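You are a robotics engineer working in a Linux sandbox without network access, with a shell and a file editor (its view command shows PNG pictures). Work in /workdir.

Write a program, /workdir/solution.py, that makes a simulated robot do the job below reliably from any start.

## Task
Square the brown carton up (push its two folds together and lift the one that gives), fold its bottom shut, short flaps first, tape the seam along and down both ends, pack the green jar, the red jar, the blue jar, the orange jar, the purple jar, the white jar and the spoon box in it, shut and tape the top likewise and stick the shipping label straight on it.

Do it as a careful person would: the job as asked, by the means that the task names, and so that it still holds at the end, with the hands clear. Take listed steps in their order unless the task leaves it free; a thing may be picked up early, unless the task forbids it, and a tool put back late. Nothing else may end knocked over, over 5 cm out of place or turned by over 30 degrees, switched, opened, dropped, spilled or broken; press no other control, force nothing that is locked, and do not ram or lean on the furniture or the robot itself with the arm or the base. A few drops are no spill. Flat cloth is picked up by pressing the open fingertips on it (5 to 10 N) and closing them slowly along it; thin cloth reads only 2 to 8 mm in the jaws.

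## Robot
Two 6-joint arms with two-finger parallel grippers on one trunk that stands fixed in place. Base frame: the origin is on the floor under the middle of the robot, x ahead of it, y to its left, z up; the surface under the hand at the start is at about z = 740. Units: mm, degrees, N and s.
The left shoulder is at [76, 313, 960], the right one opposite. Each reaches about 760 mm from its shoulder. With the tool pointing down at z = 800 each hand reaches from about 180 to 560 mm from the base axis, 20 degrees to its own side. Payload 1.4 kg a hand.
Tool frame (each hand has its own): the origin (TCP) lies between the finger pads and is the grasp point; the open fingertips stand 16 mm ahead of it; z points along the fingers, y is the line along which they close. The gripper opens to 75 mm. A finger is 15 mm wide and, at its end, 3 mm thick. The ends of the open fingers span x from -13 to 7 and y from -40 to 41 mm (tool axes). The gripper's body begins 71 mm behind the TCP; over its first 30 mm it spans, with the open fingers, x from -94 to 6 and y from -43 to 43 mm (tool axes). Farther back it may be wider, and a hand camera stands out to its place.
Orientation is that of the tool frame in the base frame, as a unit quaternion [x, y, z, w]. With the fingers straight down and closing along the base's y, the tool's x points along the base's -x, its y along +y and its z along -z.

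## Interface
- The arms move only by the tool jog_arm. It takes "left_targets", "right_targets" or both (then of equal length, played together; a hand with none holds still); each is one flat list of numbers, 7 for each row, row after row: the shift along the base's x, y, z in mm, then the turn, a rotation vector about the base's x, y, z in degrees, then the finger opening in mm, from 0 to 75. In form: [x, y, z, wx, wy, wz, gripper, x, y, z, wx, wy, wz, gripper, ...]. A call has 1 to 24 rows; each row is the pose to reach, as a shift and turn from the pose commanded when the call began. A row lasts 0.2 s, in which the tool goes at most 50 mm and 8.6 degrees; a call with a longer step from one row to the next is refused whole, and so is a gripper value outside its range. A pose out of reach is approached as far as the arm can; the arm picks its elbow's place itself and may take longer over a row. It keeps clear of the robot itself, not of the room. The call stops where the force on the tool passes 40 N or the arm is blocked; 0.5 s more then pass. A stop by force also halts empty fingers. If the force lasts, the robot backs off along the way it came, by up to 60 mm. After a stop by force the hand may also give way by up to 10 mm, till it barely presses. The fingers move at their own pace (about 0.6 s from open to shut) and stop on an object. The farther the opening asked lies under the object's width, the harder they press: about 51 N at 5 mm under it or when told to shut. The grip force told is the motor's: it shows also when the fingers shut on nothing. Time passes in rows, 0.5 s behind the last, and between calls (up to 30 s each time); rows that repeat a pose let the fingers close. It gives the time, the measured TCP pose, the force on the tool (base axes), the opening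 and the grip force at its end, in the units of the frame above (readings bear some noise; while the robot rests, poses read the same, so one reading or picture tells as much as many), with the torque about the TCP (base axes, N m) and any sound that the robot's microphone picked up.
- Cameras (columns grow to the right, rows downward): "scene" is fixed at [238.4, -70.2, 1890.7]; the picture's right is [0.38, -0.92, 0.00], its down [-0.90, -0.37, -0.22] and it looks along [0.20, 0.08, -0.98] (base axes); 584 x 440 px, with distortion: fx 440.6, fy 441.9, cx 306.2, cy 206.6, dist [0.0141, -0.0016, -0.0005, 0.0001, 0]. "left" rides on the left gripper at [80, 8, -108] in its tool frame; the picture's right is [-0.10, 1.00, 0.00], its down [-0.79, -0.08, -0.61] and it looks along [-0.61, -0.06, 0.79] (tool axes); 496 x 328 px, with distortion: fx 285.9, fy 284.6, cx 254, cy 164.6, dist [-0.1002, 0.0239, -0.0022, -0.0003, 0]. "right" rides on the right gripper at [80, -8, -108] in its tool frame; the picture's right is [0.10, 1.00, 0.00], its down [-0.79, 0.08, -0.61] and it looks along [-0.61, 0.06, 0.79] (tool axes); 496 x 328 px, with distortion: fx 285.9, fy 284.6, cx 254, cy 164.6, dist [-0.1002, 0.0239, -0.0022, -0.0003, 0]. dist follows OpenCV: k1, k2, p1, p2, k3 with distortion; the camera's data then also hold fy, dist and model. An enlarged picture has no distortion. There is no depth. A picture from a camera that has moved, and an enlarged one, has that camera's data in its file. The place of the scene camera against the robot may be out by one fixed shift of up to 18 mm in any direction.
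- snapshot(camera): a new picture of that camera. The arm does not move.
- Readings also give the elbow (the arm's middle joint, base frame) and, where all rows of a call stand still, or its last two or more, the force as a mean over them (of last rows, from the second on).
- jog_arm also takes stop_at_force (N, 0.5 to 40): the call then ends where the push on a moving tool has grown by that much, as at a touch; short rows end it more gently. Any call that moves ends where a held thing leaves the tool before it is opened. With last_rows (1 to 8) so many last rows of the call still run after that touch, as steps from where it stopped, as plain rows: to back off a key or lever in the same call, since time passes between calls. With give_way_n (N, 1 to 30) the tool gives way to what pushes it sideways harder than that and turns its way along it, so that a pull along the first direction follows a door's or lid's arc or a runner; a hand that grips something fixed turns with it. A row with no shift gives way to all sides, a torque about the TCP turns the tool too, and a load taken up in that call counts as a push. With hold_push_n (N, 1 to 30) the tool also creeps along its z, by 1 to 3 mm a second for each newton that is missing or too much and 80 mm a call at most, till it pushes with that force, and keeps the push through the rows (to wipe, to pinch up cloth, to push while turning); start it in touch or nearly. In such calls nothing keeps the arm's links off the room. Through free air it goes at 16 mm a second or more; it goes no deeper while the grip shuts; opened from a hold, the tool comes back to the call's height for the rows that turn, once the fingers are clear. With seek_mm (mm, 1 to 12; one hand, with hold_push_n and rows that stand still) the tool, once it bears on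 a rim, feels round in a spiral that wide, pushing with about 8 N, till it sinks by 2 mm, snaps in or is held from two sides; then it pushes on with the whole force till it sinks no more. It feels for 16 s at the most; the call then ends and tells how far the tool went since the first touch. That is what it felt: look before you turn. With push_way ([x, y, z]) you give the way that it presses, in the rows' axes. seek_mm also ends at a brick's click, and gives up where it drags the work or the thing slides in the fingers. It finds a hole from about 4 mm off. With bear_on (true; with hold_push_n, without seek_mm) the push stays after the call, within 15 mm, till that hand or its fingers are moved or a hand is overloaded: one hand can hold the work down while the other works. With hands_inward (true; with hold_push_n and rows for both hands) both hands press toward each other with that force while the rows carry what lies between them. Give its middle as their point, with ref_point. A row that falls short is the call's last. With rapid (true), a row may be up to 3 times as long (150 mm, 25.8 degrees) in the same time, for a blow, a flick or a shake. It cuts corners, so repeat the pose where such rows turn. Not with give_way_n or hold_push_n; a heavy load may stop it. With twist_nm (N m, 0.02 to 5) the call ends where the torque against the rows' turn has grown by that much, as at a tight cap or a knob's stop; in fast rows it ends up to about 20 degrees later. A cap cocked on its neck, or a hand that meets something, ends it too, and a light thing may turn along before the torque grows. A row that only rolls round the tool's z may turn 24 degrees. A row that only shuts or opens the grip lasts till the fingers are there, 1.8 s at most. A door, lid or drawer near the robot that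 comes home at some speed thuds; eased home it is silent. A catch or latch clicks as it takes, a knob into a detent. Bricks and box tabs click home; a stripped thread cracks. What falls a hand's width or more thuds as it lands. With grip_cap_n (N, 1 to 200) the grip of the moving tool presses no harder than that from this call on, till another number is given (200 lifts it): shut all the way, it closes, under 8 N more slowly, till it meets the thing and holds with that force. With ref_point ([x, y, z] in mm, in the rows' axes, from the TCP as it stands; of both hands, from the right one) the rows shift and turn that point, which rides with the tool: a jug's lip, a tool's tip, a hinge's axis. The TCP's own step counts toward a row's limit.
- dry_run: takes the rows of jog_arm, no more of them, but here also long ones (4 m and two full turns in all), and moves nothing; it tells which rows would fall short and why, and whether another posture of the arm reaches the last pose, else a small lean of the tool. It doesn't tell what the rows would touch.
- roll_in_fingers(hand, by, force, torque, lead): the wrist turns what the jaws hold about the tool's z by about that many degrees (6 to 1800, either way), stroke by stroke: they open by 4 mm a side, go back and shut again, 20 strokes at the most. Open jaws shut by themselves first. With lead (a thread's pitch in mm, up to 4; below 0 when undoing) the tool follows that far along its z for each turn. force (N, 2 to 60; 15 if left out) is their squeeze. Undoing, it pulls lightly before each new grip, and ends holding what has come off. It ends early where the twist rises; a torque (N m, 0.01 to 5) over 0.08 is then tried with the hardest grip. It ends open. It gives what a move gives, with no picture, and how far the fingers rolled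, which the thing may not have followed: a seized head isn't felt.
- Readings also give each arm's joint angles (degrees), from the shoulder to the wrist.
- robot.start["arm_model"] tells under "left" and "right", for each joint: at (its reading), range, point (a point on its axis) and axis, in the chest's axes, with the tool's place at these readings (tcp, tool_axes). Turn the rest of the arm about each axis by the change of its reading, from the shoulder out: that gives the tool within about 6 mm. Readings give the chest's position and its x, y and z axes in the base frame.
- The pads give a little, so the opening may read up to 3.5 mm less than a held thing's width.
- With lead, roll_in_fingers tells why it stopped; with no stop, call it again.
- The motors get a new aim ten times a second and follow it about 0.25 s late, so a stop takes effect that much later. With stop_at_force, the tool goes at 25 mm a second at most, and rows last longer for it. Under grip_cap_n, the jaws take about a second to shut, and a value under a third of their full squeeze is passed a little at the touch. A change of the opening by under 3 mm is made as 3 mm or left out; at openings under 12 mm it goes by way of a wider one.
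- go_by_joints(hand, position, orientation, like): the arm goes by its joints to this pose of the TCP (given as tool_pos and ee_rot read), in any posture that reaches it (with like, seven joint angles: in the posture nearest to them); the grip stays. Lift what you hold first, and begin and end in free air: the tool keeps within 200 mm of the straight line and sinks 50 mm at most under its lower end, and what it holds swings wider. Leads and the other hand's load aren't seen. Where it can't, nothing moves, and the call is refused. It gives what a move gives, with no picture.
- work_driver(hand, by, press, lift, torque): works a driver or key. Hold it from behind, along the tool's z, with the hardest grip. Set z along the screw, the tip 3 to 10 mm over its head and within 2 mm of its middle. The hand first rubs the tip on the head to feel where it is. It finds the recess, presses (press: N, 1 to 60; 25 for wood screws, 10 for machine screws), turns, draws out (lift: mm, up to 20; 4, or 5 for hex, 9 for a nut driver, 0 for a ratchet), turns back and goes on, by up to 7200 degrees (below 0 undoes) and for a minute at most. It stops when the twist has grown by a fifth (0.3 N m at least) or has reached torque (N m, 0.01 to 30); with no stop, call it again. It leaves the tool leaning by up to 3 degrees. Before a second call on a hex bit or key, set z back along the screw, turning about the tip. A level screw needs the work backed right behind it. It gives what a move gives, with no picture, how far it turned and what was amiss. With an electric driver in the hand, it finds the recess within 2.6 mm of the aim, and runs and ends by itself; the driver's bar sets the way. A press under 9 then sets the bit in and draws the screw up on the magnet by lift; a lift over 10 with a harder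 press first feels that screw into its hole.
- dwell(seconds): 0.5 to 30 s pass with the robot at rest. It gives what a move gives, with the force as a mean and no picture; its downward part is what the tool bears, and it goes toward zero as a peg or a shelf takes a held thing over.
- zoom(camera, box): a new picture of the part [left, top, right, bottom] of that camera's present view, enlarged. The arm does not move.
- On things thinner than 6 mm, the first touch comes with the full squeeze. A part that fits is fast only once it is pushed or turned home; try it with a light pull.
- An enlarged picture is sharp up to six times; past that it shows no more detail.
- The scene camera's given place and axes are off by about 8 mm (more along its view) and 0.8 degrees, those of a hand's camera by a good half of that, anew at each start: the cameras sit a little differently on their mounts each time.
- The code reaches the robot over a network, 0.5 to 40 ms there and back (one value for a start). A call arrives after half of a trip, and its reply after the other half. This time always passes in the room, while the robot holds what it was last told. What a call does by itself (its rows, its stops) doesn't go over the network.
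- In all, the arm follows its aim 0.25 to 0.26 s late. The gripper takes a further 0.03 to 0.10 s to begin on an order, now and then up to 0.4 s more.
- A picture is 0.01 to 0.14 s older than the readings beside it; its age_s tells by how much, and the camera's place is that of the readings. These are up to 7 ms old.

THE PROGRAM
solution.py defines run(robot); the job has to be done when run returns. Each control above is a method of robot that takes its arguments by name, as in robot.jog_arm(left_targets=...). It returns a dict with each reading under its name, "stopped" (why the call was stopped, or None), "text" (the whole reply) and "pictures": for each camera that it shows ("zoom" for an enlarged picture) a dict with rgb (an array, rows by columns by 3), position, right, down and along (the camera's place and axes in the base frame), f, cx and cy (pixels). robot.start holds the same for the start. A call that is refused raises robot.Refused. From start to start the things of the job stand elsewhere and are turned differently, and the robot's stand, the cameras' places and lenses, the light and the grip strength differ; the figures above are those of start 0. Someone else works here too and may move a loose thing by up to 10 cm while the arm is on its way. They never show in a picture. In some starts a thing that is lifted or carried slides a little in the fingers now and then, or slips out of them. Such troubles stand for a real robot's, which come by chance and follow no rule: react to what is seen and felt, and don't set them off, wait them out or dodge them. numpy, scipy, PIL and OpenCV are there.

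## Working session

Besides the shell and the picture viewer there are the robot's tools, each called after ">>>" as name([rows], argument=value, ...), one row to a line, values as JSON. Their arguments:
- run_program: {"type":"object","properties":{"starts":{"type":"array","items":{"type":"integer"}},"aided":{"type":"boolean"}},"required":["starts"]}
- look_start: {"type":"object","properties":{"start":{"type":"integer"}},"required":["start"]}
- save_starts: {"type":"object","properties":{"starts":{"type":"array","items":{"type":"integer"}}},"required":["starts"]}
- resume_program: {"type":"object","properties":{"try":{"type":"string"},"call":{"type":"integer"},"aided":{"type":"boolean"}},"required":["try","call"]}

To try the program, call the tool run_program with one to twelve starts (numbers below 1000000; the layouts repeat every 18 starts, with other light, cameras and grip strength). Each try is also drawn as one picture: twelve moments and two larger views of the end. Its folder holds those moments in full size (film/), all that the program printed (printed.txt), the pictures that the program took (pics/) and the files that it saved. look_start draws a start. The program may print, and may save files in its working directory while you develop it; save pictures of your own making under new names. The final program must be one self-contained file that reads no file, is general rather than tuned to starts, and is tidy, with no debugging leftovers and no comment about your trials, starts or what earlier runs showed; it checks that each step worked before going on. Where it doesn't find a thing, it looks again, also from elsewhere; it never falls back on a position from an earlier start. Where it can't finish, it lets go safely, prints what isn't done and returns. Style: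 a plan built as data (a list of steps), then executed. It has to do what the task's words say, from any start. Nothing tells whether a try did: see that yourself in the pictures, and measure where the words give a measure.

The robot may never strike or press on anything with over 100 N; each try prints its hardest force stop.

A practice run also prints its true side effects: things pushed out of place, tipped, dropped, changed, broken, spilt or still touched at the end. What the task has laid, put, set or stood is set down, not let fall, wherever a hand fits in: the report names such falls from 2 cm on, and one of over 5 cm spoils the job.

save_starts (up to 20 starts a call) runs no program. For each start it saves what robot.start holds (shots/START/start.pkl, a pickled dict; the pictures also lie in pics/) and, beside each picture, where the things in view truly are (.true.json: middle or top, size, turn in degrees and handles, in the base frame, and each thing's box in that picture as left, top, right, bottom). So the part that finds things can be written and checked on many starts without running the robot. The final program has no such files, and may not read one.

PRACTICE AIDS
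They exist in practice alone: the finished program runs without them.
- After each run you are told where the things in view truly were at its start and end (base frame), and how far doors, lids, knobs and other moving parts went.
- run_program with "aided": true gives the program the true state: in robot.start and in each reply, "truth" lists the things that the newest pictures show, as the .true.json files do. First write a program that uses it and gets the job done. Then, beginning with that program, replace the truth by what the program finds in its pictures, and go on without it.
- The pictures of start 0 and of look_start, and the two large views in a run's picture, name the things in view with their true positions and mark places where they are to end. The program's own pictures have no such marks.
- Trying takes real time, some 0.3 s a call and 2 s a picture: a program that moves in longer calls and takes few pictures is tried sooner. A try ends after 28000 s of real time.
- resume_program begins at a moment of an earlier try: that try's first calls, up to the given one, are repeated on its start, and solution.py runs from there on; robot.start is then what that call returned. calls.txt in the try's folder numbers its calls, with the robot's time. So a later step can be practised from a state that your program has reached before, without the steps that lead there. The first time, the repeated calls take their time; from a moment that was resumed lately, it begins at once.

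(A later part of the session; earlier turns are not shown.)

```bash
cd /workdir; cat src/p_label.py src/h_survey.py; cat dev/aid.py dev/x18.py dev/b.sh
```

```text
# ---------------------------------------------------------------------------------------------
# The label. Its frame lies in its middle, x along it from the free end toward the feeder.
# ---------------------------------------------------------------------------------------------

LABEL_LONG, LABEL_WIDE, LABEL_FREE, LABEL_LEVEL = 114, 76, 28, 75
LABEL_BEND = shift(LABEL_FREE - LABEL_LONG / 2, 0, 2)


def feeder_solids(label):
    return [block(label, (-33, -60, -LABEL_LEVEL), (85, 60, -1))]


def label_solid(label):
    return block(label, (-LABEL_LONG / 2, -LABEL_WIDE / 2, 0), (LABEL_LONG / 2, LABEL_WIDE / 2, 0.2))


def label_pinches():
    """Tool poses that pinch the label's free end, in a frame on the line where that end bends."""
    c = choices(y=(-20, 0, 20), swing=range(-60, 61, 15), dip=(20, 30, 40), roll=(-90, 90))
    pinches = (rot(Y, c.dip) @ shift(-16, c.y, 0) @ rot(Z, c.swing) @ rot(Y, -90) @ rot(Z, c.roll)
               @ DOWN @ shift(0, 0, -TIP))
    return pinches, (c.dip / 60 + np.abs(c.swing) / 200).ravel() - 0.6


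def label_goals(box):
    """Places for the label: on one long flap, its long side along the seam."""
    return [lid(box) @ rot(Z, turn) @ shift(0, y, 0) for turn in (0, 180) for y in (-33, 33)]


def wipe_options(cell, hand, goal, start, end):
    """Ways to stroke along the label with shut fingertips that trail behind the hand."""
    c = choices(spin=range(0, 360, 30), lean=(5, 20, 35, 50), tilt=range(-45, 46, 15))
    stops = shift(vec(start, start, start, end, end), 0, vec(50, 15, 0, 0, 50))
    poses = (goal @ stops @ rot(X, c.tilt) @ rot(Y, np.sign(end - start) * c.lean) @ rot(Z, c.spin)
             @ DOWN @ shift(-1, 0, -TIP))
    return cell.options(hand, poses, 0, np.hypot(c.lean - 25, c.tilt) / 200, without=['carton'],
                        touched=[lid_solid(lid(cell.box))])


def label_takes(cell):
    """For each pinch the way to it, level at first, and that way's merit."""
    feeder = cell.poses[FEEDER]
    takes = feeder @ LABEL_BEND @ label_pinches()[0]
    level = shift(0, 0, place(feeder)[2] - at(takes, TIP * Z)[..., 2]) @ takes
    takes = np.concatenate([shift(along(feeder, -35 * X)) @ level, level, takes], 1)
    return takes, merit(*cell.room('right', takes, 26, without=[FEEDER], touched=cell.things[FEEDER]))


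def plan_label(cell):
    """The right hand's ways to lay the label on the box and to wipe it, and the left hand's hold on it."""
    (pinches, cost), load = label_pinches(), cell.arms['right'].load
    if load.name == LABEL:
        pinches, cost = load.grasp[None, None], 0
    else:
        cost = cost + np.maximum(0, 2 - label_takes(cell)[1])
    hanging, heights = LABEL_LONG - LABEL_FREE, vec(80, 55, 36, 18, 2)
    rolling = shift(LABEL_LONG / 2 - np.sqrt(hanging ** 2 - np.minimum(heights, 55) ** 2), 0, heights)
    rolling = np.array([*rolling, shift(-28, 0, 4) @ rolling[-1], shift(-60, 0, 50) @ rolling[-1]])
    plans = []
    for goal in label_goals(cell.box):
        lays = cell.options('right', goal @ rolling @ pinches, 10, cost,
                            without=['carton'], touched=[lid_solid(lid(cell.box))])
        wipes = wipe_options(cell, 'right', goal, -5, -LABEL_LONG / 2 - 5)
        for lay in lays[:8:2]:
            busy = arm_balls('right', lay.way[4:], 10)
            holds = press_options(cell, 'left', goal, [(45, -15), (45, 15)], 0, busy, 10)
            score, ways = cell.pair([hold._replace(way=hold.way[-1:], opening=0, number=n)
                                     for n, hold in enumerate(holds)], wipes)
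            if ways:
                plans.append((weakest(lay.merit, score), (lay, ways['right'], holds[ways['left'].number])))
    return top(plans)


def take_label(cell):
    """Pinches the label's free end and peels it off the feeder."""
    number = best(plan_label(cell))[0].number
    way, feeder = label_takes(cell)[0][number], cell.poses[FEEDER]
    cell.travel('right', way[0], 26)
    cell.move(speed=10, hold=1, right=map(Aim, way[1:]))
    cell.grip('right', 0)
    cell.move(speed=10, right=[Aim(shift(along(feeder, step)) @ way[-1]) for step in ((-5, 0, 12), (-30, 0, 100))])
    drooping = carried(rot(Y, 40), vec(vec(20, 55, 90).repeat(2), [-28, 28] * 3, 0, 15))
    cell.arms['right'].load = Load(LABEL, shift(0, 0, vec(100, 20, 5)) @ way[-1], 26, label_pinches()[0][number, 0],
                                   0, 0, 0 * Z, drooping)
    cell.handled.add(LABEL)
    held_rep(cell, 'right', 'peeled')  #dbg


def stick_label(cell):
    """Rolls the label onto the lid from its far end and strokes it down."""
    arm = cell.arms['right']
    lay, wipe, hold = best(plan_label(cell))
    print('label', lay.merit, wipe.merit, hold.merit)  #dbg
    cell.travel('right', lay.way[0])
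    expect_unmoved(cell)
    label_rep(cell, 'over')  #dbg
    arm.load = NO_LOAD
    cell.move(speed=7, hold=1, right=map(Aim, lay.way[1:5]))
    label_rep(cell, 'laid')  #dbg
    cell.travel('left', hold.way[0], 0)
    bear_down(cell, 'left', hold, 12)
    cell.grip('right', 8)
    cell.move(speed=7, right=map(Aim, lay.way[5:]))
    label_rep(cell, 'out')  #dbg
    cell.travel('right', wipe.way[0], 0)
    cell.move(speed=8, right=[Aim(pose, 0, -force * Z) for pose, force in zip(wipe.way, (0, 0, 4, 4, 0))])
    label_rep(cell, 'wiped')  #dbg
    cell.go_home('right')
    let_up(cell, 'left')
    cell.go_home('left')




# ---------------------------------------------------------------------------------------------
# Getting to know the table
# ---------------------------------------------------------------------------------------------

BOARD_LEAN, BOARD_SIZE, HIGHEST_THING = 57, vec(300, 420), 80
# Where to look first, from the middle of the flat carton.
BOARD_GUESS, GUN_GUESS, LABEL_GUESS = vec(265, 0, 0), vec(-50, -275, 0), vec(80, -430, 0)
Survey = namedtuple('Survey', 'views scene sightings on_carton')


def board_solid(foot, spare=0):
    """The leaning instruction board and the room behind it, from the middle of its foot."""
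    half = BOARD_SIZE[1] / 2 + 5 + 10 * spare
    return block(foot @ rot(Y, -BOARD_LEAN), (0, -half, -250), (BOARD_SIZE[0] + spare, half, spare))


def flat_middle(cell):
    return at(cell.sleeve, -SHORT / 2 * Y)


def fit_flat(cell, views, reach):
    found = sleeve_search(cell, FLAT_ANGLE)(views, cell.sleeve, reach)
    cell.set_sleeve(found.pose, FLAT_ANGLE)
    return found.sure


def correct(cell, views, errors):
    for hand, arm in cell.arms.items():
        arm.errors = errors[hand]
        arm.aim = true_pose(hand, inverse(hand, arm.command), arm.errors)
    for view in views:
        view.pose = view.corrected(errors[view.hand])


def fit_board(foot, points):
    """The middle of the board's foot, from points of its print."""
    def local(numbers):
        return at(inv(moved(foot, numbers[0], 0, numbers[1]) @ rot(Y, -BOARD_LEAN)), points)

    numbers = vec(0, 0)
    for scale in (30, 8, 2):
        numbers = least_squares(lambda numbers: local(numbers)[:, 2], numbers, loss='cauchy', f_scale=scale).x
    up, across, off = local(numbers).T
    across = np.sort(across[(np.abs(off) < 3) & (up > 25)])
    expect(len(across) > 30, 'the board is not to be seen')
    return moved(foot, numbers[0], 0, numbers[1]) @ shift(0, across[[1, -2]].mean(), 0)


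def calibrate(cell):
    """Finds the flat carton and the board, and with their help the errors of the arms' readings."""
    cell.things['unknown'] = [block(np.eye(4), (150, -1500, 700), (1500, 1500, TABLE + HIGHEST_THING + 10))]
    cell.things['board'] = [board_solid(on_table(520, 0), 50)]
    cell.go_home('right', 'left')
    views = []
    for hand in HANDS:
        views += [look(cell, hand, vec(x, -SIDE[hand] * y, TABLE)[None], 450, 'unknown') for x, y in ((450, 150), (350, 0))]
        cell.go_home(hand)
    cell.sleeve = on_table(390, 85)
    fit_flat(cell, views, 200)
    foot = shift(flat_middle(cell) + BOARD_GUESS)
    cell.things['board'] = [board_solid(foot, 55)]
    board = foot @ rot(Y, -BOARD_LEAN) @ shift(BOARD_SIZE[0] / 2, 0, 0)
    for hand in HANDS:
        views += varied_views(cell, hand, [at(cell.sleeve, (10, -135, FLAT_HEIGHT))], 7)
        views += varied_views(cell, hand, at(board, vec(-30, vec(-90, 90), 0)), 6)
        cell.go_home(hand)
    scene = overview(cell)
    grids = plane_grid(shift(flat_middle(cell) + FLAT_HEIGHT * Z), 180, 240, 0.8), plane_grid(board, 200, 300, 0.8)
    sightings = match_up([*views, scene], grids)
    errors, points, misses = adjust(views, sightings)
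    expect(len(points) > 100 and np.median(misses) < 0.5, 'the pictures do not agree with each other')
    correct(cell, views, errors)
    fit_flat(cell, views[:11], 66)
    cell.things['board'] = [board_solid(fit_board(foot, points[sightings.plane == 1]))]
    x, y, _ = at(inv(cell.sleeve), points).T
    on_carton = (sightings.plane == 0) & (np.abs(x) < LONG_WALL / 2) & (np.abs(y + SHORT) < LONG / 2)
    cell.survey = Survey(views, scene, sightings, on_carton)
    settle(cell)


def settle(cell, touches=()):
    """Works out the errors of the arms and the fixed camera, and with them the carton's and the board's places."""
    views, scene, sightings, on_carton = cell.survey
    errors, points, _ = adjust(views, sightings, on_carton, touches)
    correct(cell, views, errors)
    own = sightings.view == len(views)
    cell.scene_error = scene_error(scene, sightings.ray[own], points[sightings.point[own]])
    expect(fit_flat(cell, views[:11], 22), 'the flat carton is not to be seen')
    cell.flat = cell.sleeve
    cell.board = fit_board(shift(flat_middle(cell) + BOARD_GUESS), points[sightings.plane == 1])
    cell.things['board'] = [board_solid(cell.board)]


def map_clutter(cell, views):
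    """Blocks round whatever else stands on the goods' side of the table."""
    grid = plane_grid(shift(flat_middle(cell) + vec(120, 440, 55)), 260, 300, 5)
    odd = seen = 0
    for view in views:
        free = view.clear * (1 - grown(view.covered(map(corners, cell.solids('table', 'unknown'))), 4))
        weight = view.sample(free, grid) * unit(place(view.pose) - grid)[..., 2] ** 4
        odd, seen = odd + weight * (norm(view.sample(view.tints(), grid)[..., :2]) > 0.15), seen + weight
    patches, count = ndimage.label(ndimage.binary_opening(odd > 0.6 * seen + 0.05, iterations=2))
    boxes = [cv2.minAreaRect(np.float32(grid[patches == number + 1, :2])) for number in range(count)]
    return [block(on_table(*middle, yaw), (-long / 2 - 5, -wide / 2 - 5, 0), (long / 2 + 5, wide / 2 + 5, HIGHEST_THING - 8))
            for middle, (long, wide), yaw in boxes if long * wide > 3000]


def footing(cell, names):
    """The corners of the part of the table that these things span."""
    points = np.vstack([cell.points(name) for name in names])[:, :2]
    return np.array([points.min(0), points.max(0)])


def survey(cell):
    """Finds the tape gun, the label, the goods and what else stands near them."""
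    middle = flat_middle(cell)
    cell.set_thing(GUN, shift(middle + GUN_GUESS + GUN_LEVEL * Z))
    find_gun(cell)
    cell.set_thing(FEEDER, shift(middle + LABEL_GUESS + LABEL_LEVEL * Z))
    find_label(cell)
    near, right = footing(cell, ['carton'])[0]
    cell.table = np.array([(near, right), (place(cell.board)[0] + 120, middle[1] + 540)])
    region = on_table(*cell.table.mean(0))
    points = plane_grid(region, *np.diff(cell.table, axis=0)[0] / 2, 30).reshape(-1, 3)
    bare = gap(np.c_[points, 0 * points[:, 0]][:, None], cell.solids('table', 'unknown')) > 15
    views = scan(cell, 'left', points[bare] + JAR_HEIGHT * Z, 8)
    cell.go_home('left')
    grid = plane_grid(region @ shift(0, 0, JAR_HEIGHT), 320, 400, 2)
    rounds, tints = lid_maps(cell.survey.views + views, grid, 2)
    for name in ITEMS[:-1]:
        scores = lid_scores(cell, name, rounds, tints, grid)
        print(name, round(scores.max(), 2), end=' ')  #dbg
        cell.set_thing(name, shift(grid.reshape(-1, 3)[scores.argmax()] - JAR_HEIGHT * Z))
        if scores.max() < 0.5:
            find_item(cell, name)
    found = item_search(cell, SPOON_BOX)(views, region, 330)
    cell.set_thing(SPOON_BOX, found.pose)
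    if not found.sure:
        find_item(cell, SPOON_BOX)
    cell.things['clutter'] = map_clutter(cell, views)
    cell.table = footing(cell, ('carton', FEEDER, *ITEMS))
    del cell.things['unknown']


def touch_table(cell, hand, wish):
    """Presses the fingertips lightly on a bare spot near the wished one, and tells the joints' readings there."""
    c = choices(x=range(200, 620, 20), y=range(-500, 501, 20))
    spots = on_table(c.x, c.y, atan2(c.y - BASE[hand][1], c.x - BASE[hand][0]))
    costs = np.where(cell.inside_table(place(spots)) > -10, norm(place(spots) - wish) / 150, np.inf)
    above, near = cell.choose(hand, spots @ shift(0, 0, vec(70, 5)) @ DOWN @ shift(-TOUCH_POINT), 0, costs).way
    cell.travel(hand, above, 0)
    cell.move(speed=15, hold=1, **{hand: Aim(near)})
    friction = max(0, -cell.felt(hand)[2])
    print('friction', round(friction, 1), end=' ')  #dbg
    expect(cell.press(hand, -Z, friction + 5, most=20) < 20, 'the fingertips did not meet the table')
    joints = cell.arms[hand].joints
    print('touch', hand, at(cell.arms[hand].pose, TOUCH_POINT))  #dbg
    cell.move(speed=20, **{hand: Aim(above)})
    return hand, joints


def feel_table(cell):
    """Touches the table near and far with each hand, which settles the heights of the fingertips."""
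    touches = []
    for hand in HANDS:
        touches += [touch_table(cell, hand, flat_middle(cell) + vec(x, -SIDE[hand] * y, 0))
                    for x, y in ((-110, 220), (150, 130))]
        cell.go_home(hand)
    settle(cell, touches)
    cell.survey = None
    print('after', [at(true_pose(h, j, cell.arms[h].errors), TOUCH_POINT)[2].round(1) for h, j in touches])  #dbg
# ---- development aids (never in the final program)
import pickle, time, sys, resource
np.set_printoptions(precision=1, suppress=True, linewidth=170)
def I(v): return '['+' '.join(f'{x:.0f}' for x in np.ravel(v))+']'
class Dev(Cell):
    def __init__(s,robot,cal=None):
        IN_SIM.append(1); Cell.__init__(s,robot); s.log=[]; s.n=0; s.truth={}; s.x={}; s.see(robot.start)
        if 'scene' in robot.start.get('pictures',{}): s.scene_cam={k:v for k,v in robot.start['pictures']['scene'].items() if k!='rgb'}
    def see(s,r):
        s.t=r.get('t',getattr(s,'t',0)); s.fresh={t['name'] for t in r.get('truth',[])}
        for t in r.get('truth',[]): s.truth[t['name']]=t
    def call(s,control,**kw):
        r=Cell.call(s,control,**kw); s.n+=1; s.see(r)
        extra=[l for l in r['text'].split('\n') if l and not any(l.startswith(k) for k in('stops so','t:','left_','right_','chest','left joints','right joints'))]
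        if extra and control=='jog_arm' and not('stop_at_force' in kw and len(extra)==1): print(f'[{s.n}]',[e[:150] for e in extra])
        s.log.append(dict({k:v for k,v in r.items() if k not in('pictures','text','arm_model')},n=s.n,control=control,cams={c:{k:v for k,v in p.items() if k!='rgb'} for c,p in r.get('pictures',{}).items()},
            arms={h:dict(pose=a.pose,reading=a.reading,errors=a.errors) for h,a in s.arms.items()}))
        return r
    def mark(s,name):
        """state for resume_program"""
        st={k:v for k,v in s.__dict__.items() if k not in('robot','log','survey')}
        open(f'state_{name}.pkl','wb').write(pickle.dumps(plain(st)))
    def troubled(s):
        import traceback; print('   at',' < '.join(f'{f.name}:{f.lineno}' for f in traceback.extract_tb(sys.exc_info()[2])[::-1]),f'[{s.n}]'); s.troubles=getattr(s,'troubles',[])+[str(sys.exc_info()[1])[:60]]; s.snap('scene'); s.ang()
    def save(s): pickle.dump(s.log,open('log.pkl','wb'))
    def snap(s,c): return s.call('snapshot',camera=c)['pictures'][c]
    def zoom_at(s,p,size):
        c=s.scene_cam; d=np.asarray(p,float)-c['position']; z=d@c['along']; u=c['cx']+c['f']*(d@c['right'])/z; v=c['cy']+c['f']*(d@c['down'])/z
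        w=min(size*c['f']/z/2,219); u=np.clip(u,w*1.32,584-w*1.32); v=np.clip(v,w,440-w)
        return s.call('zoom',camera='scene',box=[int(b) for b in(max(0,u-w*1.32),v-w,min(584,u+w*1.32),v+w)])
    def st(s,tag='',hs=HANDS):
        o=f'[{s.n}] {tag}'
        for h in hs:
            a=s.arms[h]; p=at(a.pose,a.contact); o+=f' |{h[0].upper()} p{I(p)} e{I(p-at(a.aim,a.contact))} F{a.push()} w{a.width:.0f}'
        print(o)
    def ang(s,tag=''):
        print('   ',tag,' '.join(f"{''.join(w[0] for w in n.split()[2:])}={t['now']:.0f}{'' if n in s.fresh else '?'}" for n,t in sorted(s.truth.items(),key=lambda x:x[0][::-1]) if 'now' in t and 'carton' in n and n not in('brown carton back wall',) and abs(t['now'])>1.5),
              *[f"{I(t['centre'])} y{t['yaw']:.0f} t{t['tilt']}" for n,t in s.truth.items() if n=='brown carton'])
def plain(o):
    if isinstance(o,tuple) and hasattr(o,'_fields'): return {'@t':type(o).__name__,'v':[plain(x) for x in o]}
    if isinstance(o,dict): return {k:plain(v) for k,v in o.items()}
    if isinstance(o,(list,tuple)): return type(o)(plain(x) for x in o)
    if type(o).__name__ in globals() and hasattr(o,'__dict__'): return {'@o':type(o).__name__,'v':plain(o.__dict__)}
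    return o
def unplain(o):
    if isinstance(o,dict):
        if o.get('@t')=='Load' and len(o['v'])<8: return NO_LOAD
        if '@t' in o: return globals()[o['@t']](*[unplain(x) for x in o['v']])
        if '@o' in o: x=object.__new__(globals()[o['@o']]); x.__dict__.update(unplain(o['v'])); return x
        return {k:unplain(v) for k,v in o.items()}
    if isinstance(o,(list,tuple)): return type(o)(unplain(x) for x in o)
    return o
def resume(robot,run,name):
    import glob; IN_SIM.append(1)
    d=object.__new__(Dev); d.__dict__.update(unplain(pickle.load(open(glob.glob(f'/workdir/runs/{run}*/state_{name}.pkl')[0],'rb')))); d.robot=robot; d.log=[]; d.views=[]; d.__dict__.setdefault('or_else',[]); [a.__dict__.setdefault('stopped',False) for a in d.arms.values()]
    return d
def truth_things(d):
    for n,t in d.truth.items():
        T=on_table(*t['centre'][:2],t.get('yaw',0)) if 'centre' in t else None
        if n.endswith('jar'): d.things[n]=[drum(T,24,56)]
        if n=='spoon box': d.things[n]=[block(T,(-58,-17,0),(58,17,32))]
def true_box(d,bottom_up):
    """pose of the upright carton (z up) from the truth"""
    t=d.truth['brown carton']
    c=np.array(t['centre'],float); near=d.guess
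    yaw=heading(near)+wrap(t['yaw']-heading(near),180); y=along(rot(Z,yaw),Y); s=np.sign((place(near)-c)@y)
    T=shift(c+s*76.75*y)@rot(Z,yaw); T[2,3]=TABLE+(HALF_FLAT if bottom_up else 49); return T
def true_gun(d):
    g=d.truth['red tape gun']; return on_table(*g['handles'][0][:2],g['yaw'])@shift(0,0,GUN_LEVEL)
def gun_now(d,tag=''):
    g=d.truth['red tape gun']; a=d.arms['right']; G=a.pose@inv(d.grasp)
    print(tag,GUN,I(g['centre']),I(g['handles'][0]),g['yaw'],g['tilt'],'' if 'red tape gun' in d.fresh else 'STALE','model',I(at(G,(92.7,17.8,0))),I(place(G)))
def tape_rep(d,seam,tag,pic=230):
    R=d.arms['right']; L=d.arms['left']; p=at(inv(seam)@R.pose,R.contact); Gn=inv(seam)@R.pose@inv(TAPE_GRASP)
    if pic: d.zoom_at(at(R.pose,R.contact),pic)
    else: d.snap('scene')
    g=d.truth['red tape gun']; t=d.truth['brown carton']
    print(f'[{d.n}]',tag,'roller',I(p),'e',I(atan2(-Gn[2,0],-Gn[0,0])),'axis',I(100*Gn[:3,2]),'F',along(inv(seam),R.push()),'L',along(inv(seam),L.push()),'gun',held_error(d,'right'),'box',box_error(d),'t',t['tilt'])
def held_error(d,hand):
    a=d.arms[hand]; n={GUN:'red tape gun',LABEL:'shipping label'}.get(a.load.name,a.load.name); t=d.truth[n]; G=inv(d.gauge@a.pose@inv(a.load.grasp))
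    if a.load.name==GUN: o=I(at(G,t['handles'][0]))+I(at(G,t['centre'])-(92.7,17.8,0))
    else: o=I(at(G,t['centre']))+f" t{t['tilt']}"
    return o+('' if n in d.fresh else '?')
def held_rep(d,hand,tag):
    d.tag=tag; take_view(d,hand); d.tag=''; print(f'[{d.n}] held',tag,held_error(d,hand),'w',d.arms[hand].width)
def pack_rep(d):
    F=inv(d.gauge@floor(d.box)); print('   packed',' '.join(f"{n[0]}{I(at(F,d.truth[n]['centre']))}t{d.truth[n]['tilt']}{'' if n in d.fresh else '?'}" for n in d.packed))
def label_rep(d,tag,size=260):
    d.zoom_at(at(lid(d.box),(0,0,20)),size); t=d.truth['shipping label']; print(tag,I(at(inv(lid(d.box)),t['centre'])),round(wrap(t['yaw']-90-heading(d.box),180)),t['tilt'],t['foot_top_z'],'' if t['name'] in d.fresh else 'STALE'); d.ang()

_take_view=take_view; _overview=overview
def keep_view(cell,v):
    if not IN_SIM: return v
    o=dict(v.__dict__,n=cell.n,truth={k:cell.truth[k] for k in cell.fresh},tag=getattr(cell,'tag',''),arms={h:dict(pose=a.pose,width=a.width,load=a.load,errors=a.errors) for h,a in cell.arms.items()})
    o['clear']=cv2.imencode('.png',np.uint8(o['clear']*255))[1]; o['rgb']=cv2.imencode('.png',np.ascontiguousarray(o['rgb']))[1]
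    o['cell']={k:getattr(cell,k,None) for k in('things','box','upper','lower','sleeve','opened','poses','gauge','table','packed')}
    with open('views.pkl','ab') as f: pickle.dump([plain(o)],f)
    return v
def take_view(cell,hand,pose=None): return keep_view(cell,_take_view(cell,hand,pose))
def overview(cell): return keep_view(cell,_overview(cell))
def load_views(f):
    V=[]; f=open(f,'rb'); O=[]
    while f.peek(1): O+=pickle.load(f)
    for o in O:
        v=object.__new__(HandView if 'hand' in o else View); v.__dict__.update(unplain(o)); v.clear=np.float32(cv2.imdecode(v.clear,-1)/255); v.rgb=cv2.imdecode(v.rgb,-1); V.append(v)
        if hasattr(v,'distortion'):
            K=np.vstack([np.c_[np.diag(v.focus),v.centre],Z]); m,_=cv2.initUndistortRectifyMap(K,np.array(v.distortion,float),None,K,v.rgb.shape[1::-1],cv2.CV_32FC2)
            v.rgb=cv2.remap(v.rgb,m,None,cv2.INTER_CUBIC); v.clear=np.float32(cv2.remap(v.clear,m,None,cv2.INTER_NEAREST))
    return V
def true_flat(d):
    c=d.truth['brown carton']; return on_table(*c['centre'][:2],c['yaw']+90)@shift(0,-75,0)

import builtins
def print(*a,**k):
    """everything goes to out.txt; only say() reaches the reply"""
    if 'FAKE' in globals() or not IN_SIM: return builtins.print(*a,**k)
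    with open('out.txt','a') as f: builtins.print(*a,**k,file=f)
def say(*a): builtins.print(*a)
IN_SIM=[]
def compare_truth(d):
    """perceived places against the truth, after a rigid fit (kept as d.gauge: mine -> true)"""
    T=d.truth; P={n:(place(d.poses[n]),T[n]['centre']) for n in ITEMS if n in T}
    P.update(flat=(place(d.sleeve),T['brown carton']['centre']),gun=(place(d.poses[GUN]),T['red tape gun']['handles'][0]),label=(place(d.poses[FEEDER]),T['shipping label']['centre']))
    A,B=[np.array([[*p[k][:2],0] for p in P.values()]) for k in(0,1)]
    r=least_squares(lambda x:(at(shift(*x[:2],0)@rot(Z,x[2]),A)-B)[:,:2].ravel(),np.zeros(3),loss='soft_l1'); d.gauge=shift(*r.x[:2],0)@rot(Z,r.x[2])
    return f'gauge{r.x} '+' '.join(f'{n[:3]}{I(e)}' for n,e in zip(P,r.fun.reshape(-1,2)))+' yaw'+str(vec(wrap(heading(d.sleeve)-T['brown carton']['yaw']-90),wrap(heading(d.poses[GUN])-T['red tape gun']['yaw']),wrap(heading(d.poses[FEEDER])-T['shipping label']['yaw']-90),wrap(heading(d.poses[SPOON_BOX])-T[SPOON_BOX]['yaw'],180))+r.x[2])

def report(d,name,found,true):
    e=at(d.gauge,place(found))-true; print('   found',name,I(place(found)),I(heading(found)),'err',I(e),'' if name in d.fresh else '?')
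def box_error(d):
    t=d.truth['brown carton']; B=d.gauge@d.box; c=at(inv(B),t['centre'])
    return f"err {I([c[0],abs(c[1])-76.75,c[2]])} yaw {wrap(heading(B)-t['yaw'],180):.1f}{'' if 'brown carton' in d.fresh else '?'}"
_find_box=find_box
def find_box(d):
    r=_find_box(d); print('   box',I(place(d.box)),I(heading(d.box)),box_error(d) if hasattr(d,'gauge') else '',I(r),end=''); d.ang(); return r
def go(d,first=0,last=99):
    t0=time.time(); k=first
    try:
        for k,step in list(enumerate(PLAN))[first:last]:
            print(f'== {k} {step.name} [call {d.n} t={d.t:.0f} real {time.time()-t0:.0f} cpu {time.process_time():.0f} mem {resource.getrusage(resource.RUSAGE_SELF).ru_maxrss//1024}]'); d.mark(str(k))
            if not attempt(d,step): say('FAILED',k,step.name,getattr(d,'troubles',[])); return
            if k==2: print(compare_truth(d))
        d.mark(str(k+1)); say('done',getattr(d,'troubles',[]))
    except Exception:
        import traceback; print(traceback.format_exc()); say('CRASH',k,traceback.format_exc()[-200:])
    finally:
        print('memory',resource.getrusage(resource.RUSAGE_SELF).ru_maxrss//1024,'cpu',round(time.process_time()))
def run(robot): go(Dev(robot))
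#!/bin/bash
# b.sh experiment.py -> solution.py from src modules + aids + experiment
cd /workdir; cat src/[a-y]*.py dev/aid.py "$@" > solution.py; python3 -m py_compile solution.py
```

```bash
cd /workdir; cat src/g_find.py; cat src/e_sight.py
```

```text
# ---------------------------------------------------------------------------------------------
# Finding things: their outlines are laid over the patches of their colour
# ---------------------------------------------------------------------------------------------

TINTS = {'card': (0.18, 0.25), 'slate': (-0.08, -0.11, -0.23), 'yellow': (0.14, 0.86, -0.08),
         'green': (-0.55, 0.53, -0.18), 'red': (1.0, 0.05, -0.2), 'blue': (-0.47, -0.48, -0.165),
         'orange': (0.57, 0.7, -0.135), 'purple': (0.36, -0.63, -0.15)}


def likeness(tints, colour):
    """From 1 where a tint is of this colour to -1 where it is of another."""
    if colour == 'white':
        return np.clip(np.minimum(2 - norm(tints[..., :2]) / 0.07, 2 + tints[..., 2] / 0.04), -1, 1)
    wanted, least = np.float32(TINTS[colour]), 0.68 if colour == 'card' else 0.5
    tints = tints[..., :len(wanted)]
    strength = tints @ wanted / (wanted @ wanted)
    aside = norm(tints - strength[..., None] * wanted) / norm(wanted)
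    return np.clip(4 * np.min([strength - least, 2.3 - strength, 0.5 * strength + 0.1 - aside], 0), -1, 1)


class Outline:
    """Lays the outline of a thing over views. Its shape maps numbers to solids, and to others that hide them."""

    def __init__(self, views, colour, shape, masks):
        self.views, self.shape = views, shape
        self.likeness = [likeness(view.tints(), colour) * view.clear * (1 - grown(view.covered(map(corners, masks)), 3))
                         for view in views]

    def sums(self, numbers):
        """For each row of numbers, the sum of the likeness within the outline."""
        solids, hiding = self.shape(*np.transpose(numbers))
        hulls = [np.broadcast_to(points, (len(numbers), *points.shape[-2:])) for points in map(corners, solids + hiding)]
        totals = np.zeros(len(numbers))
        for view, image in zip(self.views, self.likeness):
            canvas = np.zeros(image.shape, 'uint8')
            for row, parts in enumerate(zip(*map(view.project, hulls))):
                for number, pixels in enumerate(parts):
                    paint(canvas, pixels, int(number < len(solids)))
                left, top, width, height = cv2.boundingRect(canvas)
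                window = np.s_[top:top + height, left:left + width]
                totals[row] += np.einsum('ij,ij', image[window], canvas[window])
                canvas[window] = 0
        return totals

    def fit(self, starts, steps, firmness=0):
        """The numbers that cover the most of the colour.

        The search begins at the best of the `starts`; `firmness` holds each number toward 0.
        """
        def worth(numbers):
            return self.sums(numbers) - (firmness * numbers ** 2).sum(-1)

        numbers, steps = starts[worth(starts).argmax()], np.diag(steps)
        for scale in 0.5 ** np.arange(7):
            for _ in range(10):
                here, *around = worth(numbers + scale * np.vstack([0 * numbers, steps, -steps]))
                more, less = np.split(np.array(around), 2)
                if max(around) <= here:
                    break
                moves = np.where(more > less, 1, -1) * (np.maximum(more, less) > here)
                moves = np.array([moves, moves * (np.maximum(more, less) == max(around))])
                tries = numbers + scale * moves @ steps
                numbers = tries[worth(tries).argmax()]
        return numbers

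    def agreement(self, numbers):
        """The share of the outline along which the colour does end."""
        steps = []
        for view, likeness in zip(self.views, self.likeness):
            shown, hiding = (view.covered(map(corners, solids)) for solids in self.shape(*numbers))
            inside, seen = shown & ~hiding, np.float32(likeness != 0)
            (near, near_weight), (far, far_weight) = (
                [cv2.blur(image * side, (11, 11))[grown(inside, 1) > inside] for image in (likeness, seen)]
                for side in (inside, 1 - inside))
            both = np.minimum(near_weight, far_weight) > 0.3
            steps += list(near[both] / near_weight[both] - far[both] / far_weight[both])
        return (np.array(steps) > 0.45).sum() / (len(steps) + 10)


def moved(pose, x, y, yaw):
    """A pose shifted over the table and turned about the upright through its origin."""
    return shift(place(pose) + vec(x, y, 0)) @ rot(Z, yaw) @ shift(-place(pose)) @ pose


def around(reach, step, yaws=(0,), more=0):
    """Starts for a search: shifts up to this far, turns, and `more` numbers that begin at 0."""
    shifts = np.arange(-(reach // step), reach // step + 1) * step
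    return np.pad(np.hstack(choices(x=shifts, y=shifts, yaw=yaws)), ((0, 0), (0, more)))


LID_RADIUS = 22


def lid_maps(views, grid, step):
    """For a level grid: how round an edge runs about each point at a lid's radius, and the tint within."""
    span = np.arange(-(26 // step), 26 // step + 1) * step
    offsets = span + 1j * span[:, None]
    ring = np.exp(-((np.abs(offsets) - LID_RADIUS) / max(1, step)) ** 2 + 2j * np.angle(offsets))
    ring, disc = ring / np.abs(ring).sum(), np.float32(np.abs(offsets) < 15)
    rounds, tints, weights = 0, 0, 1e-6
    for view in views:
        image, seen = view.sample(view.tints() * np.float32([1, 1, 4]), grid), view.sample(view.clear, grid) > 0.99
        down, right = np.gradient(image, step, axis=(0, 1))
        edges = ((right + 1j * down) ** 2).sum(-1)
        edges = seen * edges / (np.abs(edges) + 0.02 ** 2)
        weight = cv2.filter2D(np.float32(seen), -1, np.abs(ring)) ** 4 * unit(place(view.pose) - grid)[..., 2] ** 4
        rounds = rounds + weight * (cv2.filter2D(edges.real, -1, ring.real) + cv2.filter2D(edges.imag, -1, ring.imag))
        tints = tints + weight[..., None] * cv2.filter2D(image, -1, disc / disc.sum()) * vec(1, 1, 0.25)
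        weights = weights + weight
    return rounds / np.maximum(weights, 0.2), tints / weights[..., None]


Found = namedtuple('Found', 'pose sure more agreement', defaults=((), 0))


def outline_search(cell, name, colour, shape, yaws, angles=()):
    """A search for a thing near a pose. Its shape may take angles too, which are near the given ones."""
    def search(views, near, reach=110):
        outline = Outline(views, colour,
                          lambda x, y, yaw, *more: shape(moved(near, x, y, yaw), *map(np.add, more, angles)),
                          cell.solids('table', 'board', 'clutter', 'unknown', name))
        numbers = outline.fit(around(reach, 22, yaws, len(angles)), [12, 12, 6] + [8] * len(angles),
                              np.array([0, 0, 0] + [0.15] * len(angles)))
        agreement = outline.agreement(numbers)
        print(f'<{name} {agreement:.2f}>', end='')  #dbg
        return Found(moved(near, *numbers[:3]), agreement > 0.66, numbers[3:] + angles, agreement)
    return search


def lid_scores(cell, name, rounds, tints, grid):
    """How much each point of the grid looks like the middle of this jar's lid."""
    return np.minimum(rounds, rounds * likeness(tints, name.split()[0])) * (cell.inside_table(grid) > -30)


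def item_search(cell, name):
    if name == SPOON_BOX:
        return outline_search(cell, name, 'yellow', lambda pose: (item_solids(name, pose), []), range(-90, 90, 30))

    def search(views, near, reach=125):
        grid = plane_grid(shift(place(near) + JAR_HEIGHT * Z), reach + 30, reach + 30, 1)
        scores = lid_scores(cell, name, *lid_maps(views, grid, 1), grid) * (norm(grid - grid.mean((0, 1))) < reach + 4)
        return Found(shift(grid.reshape(-1, 3)[scores.argmax()] - JAR_HEIGHT * Z), scores.max() > 0.62)
    return search


def locate(cell, name, search, guess, hands, distance):
    """Looks for a thing where it should be, again from other sides, and then round about."""
    guesses = [moved(guess, x, y, 0) for x, y in ((0, 0), (0, 0), (130, 0), (0, -130), (-130, 0), (0, 130))]
    earlier = []
    for _ in range(8):
        near, views = guesses.pop(0), []
        for hand in hands:
            views.append(look(cell, hand, at(near @ inv(guess), cell.points(name)), distance, name, unlike=views + earlier))
            if hands.count(hand) == 1 or len(views) == len(hands):
                cell.go_home(hand)
        found, earlier = search(views, near), views
        if found.sure and norm(place(found.pose) - place(near)) < distance / 5:
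            return found
        guesses = [found.pose] * bool(found.sure) + guesses or [guess]
    raise Trouble(f'the {name} is not to be seen')


def sleeve_search(cell, angle):
    return outline_search(cell, 'carton', 'card', lambda base, opened: (sleeve_solids(base, opened if angle > 10 else angle), []),
                          (-24, -12, 0, 12, 24), [angle])


def find_sleeve(cell):
    """Finds the lying sleeve, and how far it stands open."""
    def search(views, near):
        return max((sleeve_search(cell, angle)(views, near) for angle in angles), key=lambda found: found.agreement)

    angles = (FLAT_ANGLE, 35, 60, 90) if cell.opened > FLAT_ANGLE else (FLAT_ANGLE,)
    found = locate(cell, 'carton', search, cell.sleeve, HANDS, 400)
    cell.set_sleeve(found.pose, found.more[0])
    watch(cell)


def box_search(cell):
    def shape(box, *upper):
        return [*box_solids(box, upper, cell.lower), Solid(box, vec(LONG, SHORT, SHORT_WALL) / 2)], []
    return outline_search(cell, 'carton', 'card', shape, (-24, -12, 0, 12, 24), cell.upper)


def find_box(cell):
    """Finds the box, and the angles of those upper flaps that show in its outline.

    After a carry it is also looked for in the poses `or_else`, in case it did not follow the hands.
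    """
    def search(views, near):
        return max((box_search(cell)(views, shift(place(near - cell.box) * (X + Y)) @ pose)
                    for pose in (cell.box, *cell.or_else)), key=lambda found: found.agreement)

    found = locate(cell, 'carton', search, cell.box, HANDS, 400)
    cell.set_box(found.pose)
    cell.or_else = []
    watch(cell)
    return found.more


def gun_search(cell):
    def red_parts(gun):
        return [block(gun, (-58, -9.5, -13), (70, 9.5, 13)), drum(gun @ shift(128.7, 27.5, 24.5), 36, 1)], []
    return outline_search(cell, GUN, 'red', red_parts, range(-30, 31, 15))


def find_gun(cell):
    cell.set_thing(GUN, locate(cell, GUN, gun_search(cell), cell.poses[GUN], ['right'] * 2, 320).pose)
    if GUN not in cell.handled:
        cell.gun_home = cell.poses[GUN]


def label_search(cell):
    def feeder_round_label(label):
        return [block(label, (-24, -57, -LABEL_LEVEL), (84, 57, -1))], [label_solid(label)]
    return outline_search(cell, FEEDER, 'slate', feeder_round_label, range(-30, 31, 15))


def find_label(cell):
    cell.set_thing(FEEDER, locate(cell, FEEDER, label_search(cell), cell.poses[FEEDER], ['right'] * 2, 250).pose)


def find_item(cell, name):
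    cell.set_thing(name, locate(cell, name, item_search(cell, name), cell.poses[name], ['left'], 260).pose)
def loose(cell):
    """The goods that stand on the table, the nearest to the work first."""
    return sorted(set(ITEMS) & set(cell.things), key=lambda name: norm(place(cell.poses[name]) - WORK))


def watch(cell):
    """Takes a view from above to compare later ones with, and follows up goods that show at a new place."""
    cell.scene = overview(cell)
    for name in loose(cell):
        found = item_search(cell, name)([cell.scene], cell.poses[name])
        if found.sure and norm(place(found.pose - cell.poses[name])) > 18:
            print('watch', name, I(place(found.pose - cell.poses[name])))  #dbg
            cell.set_thing(name, found.pose)
            find_item(cell, name)


def expect_unmoved(cell):
    """The last look before touching the carton: no card may show where there was none before."""
    before, now = cell.scene, overview(cell)
    was_card = ndimage.binary_fill_holes(grown(np.uint8(likeness(before.tints(), 'card') > -0.3), 2))
    near = grown(now.covered([cell.points('carton')]), 45) * now.clear * before.clear
    strayed = ndimage.binary_opening((likeness(now.tints(), 'card') * near > 0.3) & ~was_card)
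    print('strayed', strayed.sum(), end=' ')  #dbg
    expect(strayed.sum() < 60, 'the carton has been moved')




# ---------------------------------------------------------------------------------------------
# Seeing with the hand cameras
# ---------------------------------------------------------------------------------------------

GRIPPER_PLATE = np.hstack(choices(x=(-94, 7), y=(-70, 70), z=(-67, -80)))


def camera_pose(picture):
    pose = shift(picture['position'])
    pose[:3, :3] = Rotation.from_matrix(np.transpose([picture[axis] for axis in ('right', 'down', 'along')])).as_matrix()
    return pose


def corners(solid):
    """Points (..., n, 3) whose hull is the solid."""
    around = np.arange(11, 360, 22.5 if solid.rounding else 90).repeat(2)
    outward = vec(cos(around), sin(around), np.resize([1, -1], len(around)))
    rounding = solid.rounding * (X + Y)
    return at(solid.pose[..., None, :, :], np.sign(outward) * (solid.half - rounding) + outward * rounding)


def paint(canvas, pixels, ink):
    cv2.fillConvexPoly(canvas, cv2.convexHull(np.int32(pixels * 16)), ink, shift=4)


def grown(mask, radius):
    return cv2.dilate(mask, cv2.getStructuringElement(cv2.MORPH_ELLIPSE, (2 * radius + 1,) * 2))


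class View:
    """One picture, freed of distortion, and where it was taken from. `clear` is 0 where the robot is in the way."""

    def __init__(self, picture):
        self.pose = self.reading = camera_pose(picture)
        self.focus, self.centre = vec(picture['f'], picture['fy']), vec(picture['cx'], picture['cy'])
        lens = np.vstack([np.c_[np.diag(self.focus), self.centre], Z])
        rgb = np.asarray(picture['rgb'], 'uint8')
        pixels, _ = cv2.initUndistortRectifyMap(lens, np.array(picture['dist'], float), None, lens,
                                                rgb.shape[1::-1], cv2.CV_32FC2)
        self.rgb = cv2.remap(rgb, pixels, None, cv2.INTER_CUBIC, borderMode=cv2.BORDER_REPLICATE)
        self.clear = np.ones(rgb.shape[:2], 'float32')

    def hide(self, hulls, margin):
        self.clear = self.clear * (1 - grown(self.covered(hulls), margin))

    def hide_balls(self, balls, margin):
        balls = balls[at(inv(self.pose), balls[:, :3])[:, 2] > 40]
        self.hide(corners(Solid(shift(balls[:, :3]), balls[:, None, 3:] + 6)), margin)

    def project(self, points):
        """The pixels (column, row) of points; those behind the camera land far outside the picture."""
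        local = (points - place(self.pose)) @ self.pose[:3, :3]
        flat = local[..., :2] / np.maximum(local[..., 2:], np.abs(local[..., :2]).max(-1, keepdims=True) / 20)
        return flat * self.focus + self.centre

    def sample(self, image, points):
        """The values of an image of this view at a grid (rows, columns, 3) of points; 0 out of sight."""
        return cv2.remap(image, self.project(points).astype('float32'), None, cv2.INTER_LINEAR)

    def covered(self, hulls):
        """1 where the picture shows the hull of any of these sets of points."""
        mask = np.zeros(self.rgb.shape[:2], 'uint8')
        for points in hulls:
            if (at(inv(self.pose), points)[:, 2] > 0).any():
                paint(mask, self.project(points), 1)
        return mask

    def tints(self):
        """Each pixel's tint: the logarithms of red to green, green to blue and brightness, less the table's."""
        red, green, blue = np.log(cv2.GaussianBlur(np.float32(self.rgb), (0, 0), 0.7) + 4).transpose(2, 0, 1)
        tints = np.dstack([red - green, green - blue, (red + green + blue) / 12])
        pixels, table = tints[::4, ::4][self.clear[::4, ::4] > 0], np.zeros(3)
        for reach in (0.14, 0.1, 0.1):
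            apart = norm(pixels[:, :2] - table[:2])
            grey = pixels[apart <= max(reach, apart.min())]
            table = np.median(grey[grey[:, 2] >= np.percentile(grey[:, 2], 85) - 0.12], 0)
        return np.float32(tints - table)


class HandView(View):
    def __init__(self, arm, picture):
        super().__init__(picture)
        self.hand, self.joints = arm.hand, arm.joints
        finger = FINGER_EDGES * vec(1, 1.3, 1) + arm.width / 2 * Y
        self.hide((at(arm.reading, part) for part in (finger, finger * vec(1, -1, 1), GRIPPER_PLATE)), 11)
        self.pose = self.corrected(arm.errors)

    def corrected(self, errors):
        """The camera's true pose, given the errors of its arm."""
        return (true_pose(self.hand, self.joints, errors) @ inv(forward(self.hand, self.joints))
                @ self.reading @ twist(errors[..., CAMERA]))


def overview(cell):
    """A view from the fixed camera above the table."""
    view = View(cell.call('snapshot', camera='scene')['pictures']['scene'])
    view.pose = cell.scene_error @ view.reading
    for arm in cell.arms.values():
        view.hide_balls(arm.balls(arm.pose), 2)
    return view


def plane_grid(frame, half_x, half_y, step):
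    """A grid of points on a frame's x-y plane, laid out as seen from above with x upward."""
    x, y = np.arange(half_x, -half_x - 1e-6, -step), np.arange(half_y, -half_y - 1e-6, -step)
    return at(frame, vec(x[:, None], y, 0))


def camera_ways(cell, hand, targets, distances):
    """Tool poses that show one of the targets above the fingertips, their merits and their slopes."""
    c = choices(target=range(len(targets)), distance=distances, azimuth=range(-120, 121, 20),
                slope=(30, 42, 54, 66, 78), roll=range(-90, 91, 30))
    targets = np.asarray(targets, float)[c.target.astype(int)]
    cameras = (shift(targets) @ rot(Z, c.azimuth) @ rot(Y, c.slope - 90) @ shift(0, 0, c.distance)
               @ rot(Z, 90 + c.roll) @ rot(X, 180 - 13))
    poses = cameras @ inv(cell.arms[hand].mount)
    joint, free = cell.room(hand, poses, 75)
    shoulder_loaded = flex(hand, inverse(hand, poses[:, 0]))[:, 1] > PLAY[1] + 0.05
    good = (joint > 6) & (free > 25) & shoulder_loaded
    good[good] = arms_apart(arm_balls(hand, poses[good, 0], 75), cell.arms[OTHER[hand]].balls()) > 30
    return poses[good, 0], cameras[good, 0], c.slope[good, 0]


def take_view(cell, hand, pose=None):
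    if pose is not None:
        cell.travel(hand, pose, 75)
    cell.call('dwell', seconds=0.5)
    view = HandView(cell.arms[hand], cell.call('snapshot', camera=hand)['pictures'][hand])
    view.hide_balls(cell.arms[OTHER[hand]].balls(), 11)
    return view


def take_views(cell, hand, poses):
    """Views from all these poses, the nearest first."""
    arm, poses, views = cell.arms[hand], list(poses), []
    while poses:
        poses.sort(key=lambda pose: -np.abs(arm.joints_for(pose) - arm.joints).max())
        views.append(take_view(cell, hand, poses.pop()))
    return views


def in_sight(arm, cameras, points):
    """How well (0 to 1) each of the points lies inside the free part of the picture from each camera pose."""
    inside = cv2.distanceTransform(np.pad(np.uint8(arm.sight.clear), 1), cv2.DIST_L2, 3)
    return arm.sight.sample(np.minimum(inside / 20, 1), at(arm.sight.pose @ inv(cameras)[:, None], points))


def scan(cell, hand, points, count):
    """Views that between them show all the points from high above."""
    poses, cameras, _ = camera_ways(cell, hand, points[::len(points) // 20], (320, 420))
    lines = place(cameras)[:, None] - points
    worth = in_sight(cell.arms[hand], cameras, points) * unit(lines)[..., 2] ** 4 * np.minimum(1, 400 / norm(lines)) ** 2
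    picks = []
    for _ in range(count):
        picks.append(np.exp(-3 * (worth + worth[picks].sum(0))).sum(-1).argmin())
    return take_views(cell, hand, poses[picks])


def look(cell, hand, points, distance, name=None, unlike=()):
    """A steep view of the points, past everything but the named thing, from another side than the views `unlike`."""
    arm, target = cell.arms[hand], (points.min(0) + points.max(0)) / 2
    poses, cameras, slopes = camera_ways(cell, hand, [target], distance * vec(1, 1.15, 1.35, 1.6, 1.9))
    expect(len(poses), f'the {hand} camera cannot get there')
    lines = place(cameras) - target
    sight = np.pad(target + lines[:, None] * np.linspace(0.1, 0.9, 17)[:, None], ((0, 0), (0, 0), (0, 1)))
    free = np.minimum(gap(sight, cell.solids('table', name)), gap_between(sight, cell.arms[OTHER[hand]].balls()) / 3)
    costs = (2 * norm(lines) / distance - slopes / 30 - np.minimum(free, 25) / 8
             - 8 * in_sight(arm, cameras, points).mean(-1) + np.abs(arm.joints_for(poses) - arm.joints).max(-1) / 80)
    for view in unlike:
        costs += np.maximum(0, 3 - 5 * norm(unit(lines) - unit(place(view.pose) - target)))
    return take_view(cell, hand, poses[costs.argmin()])
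```

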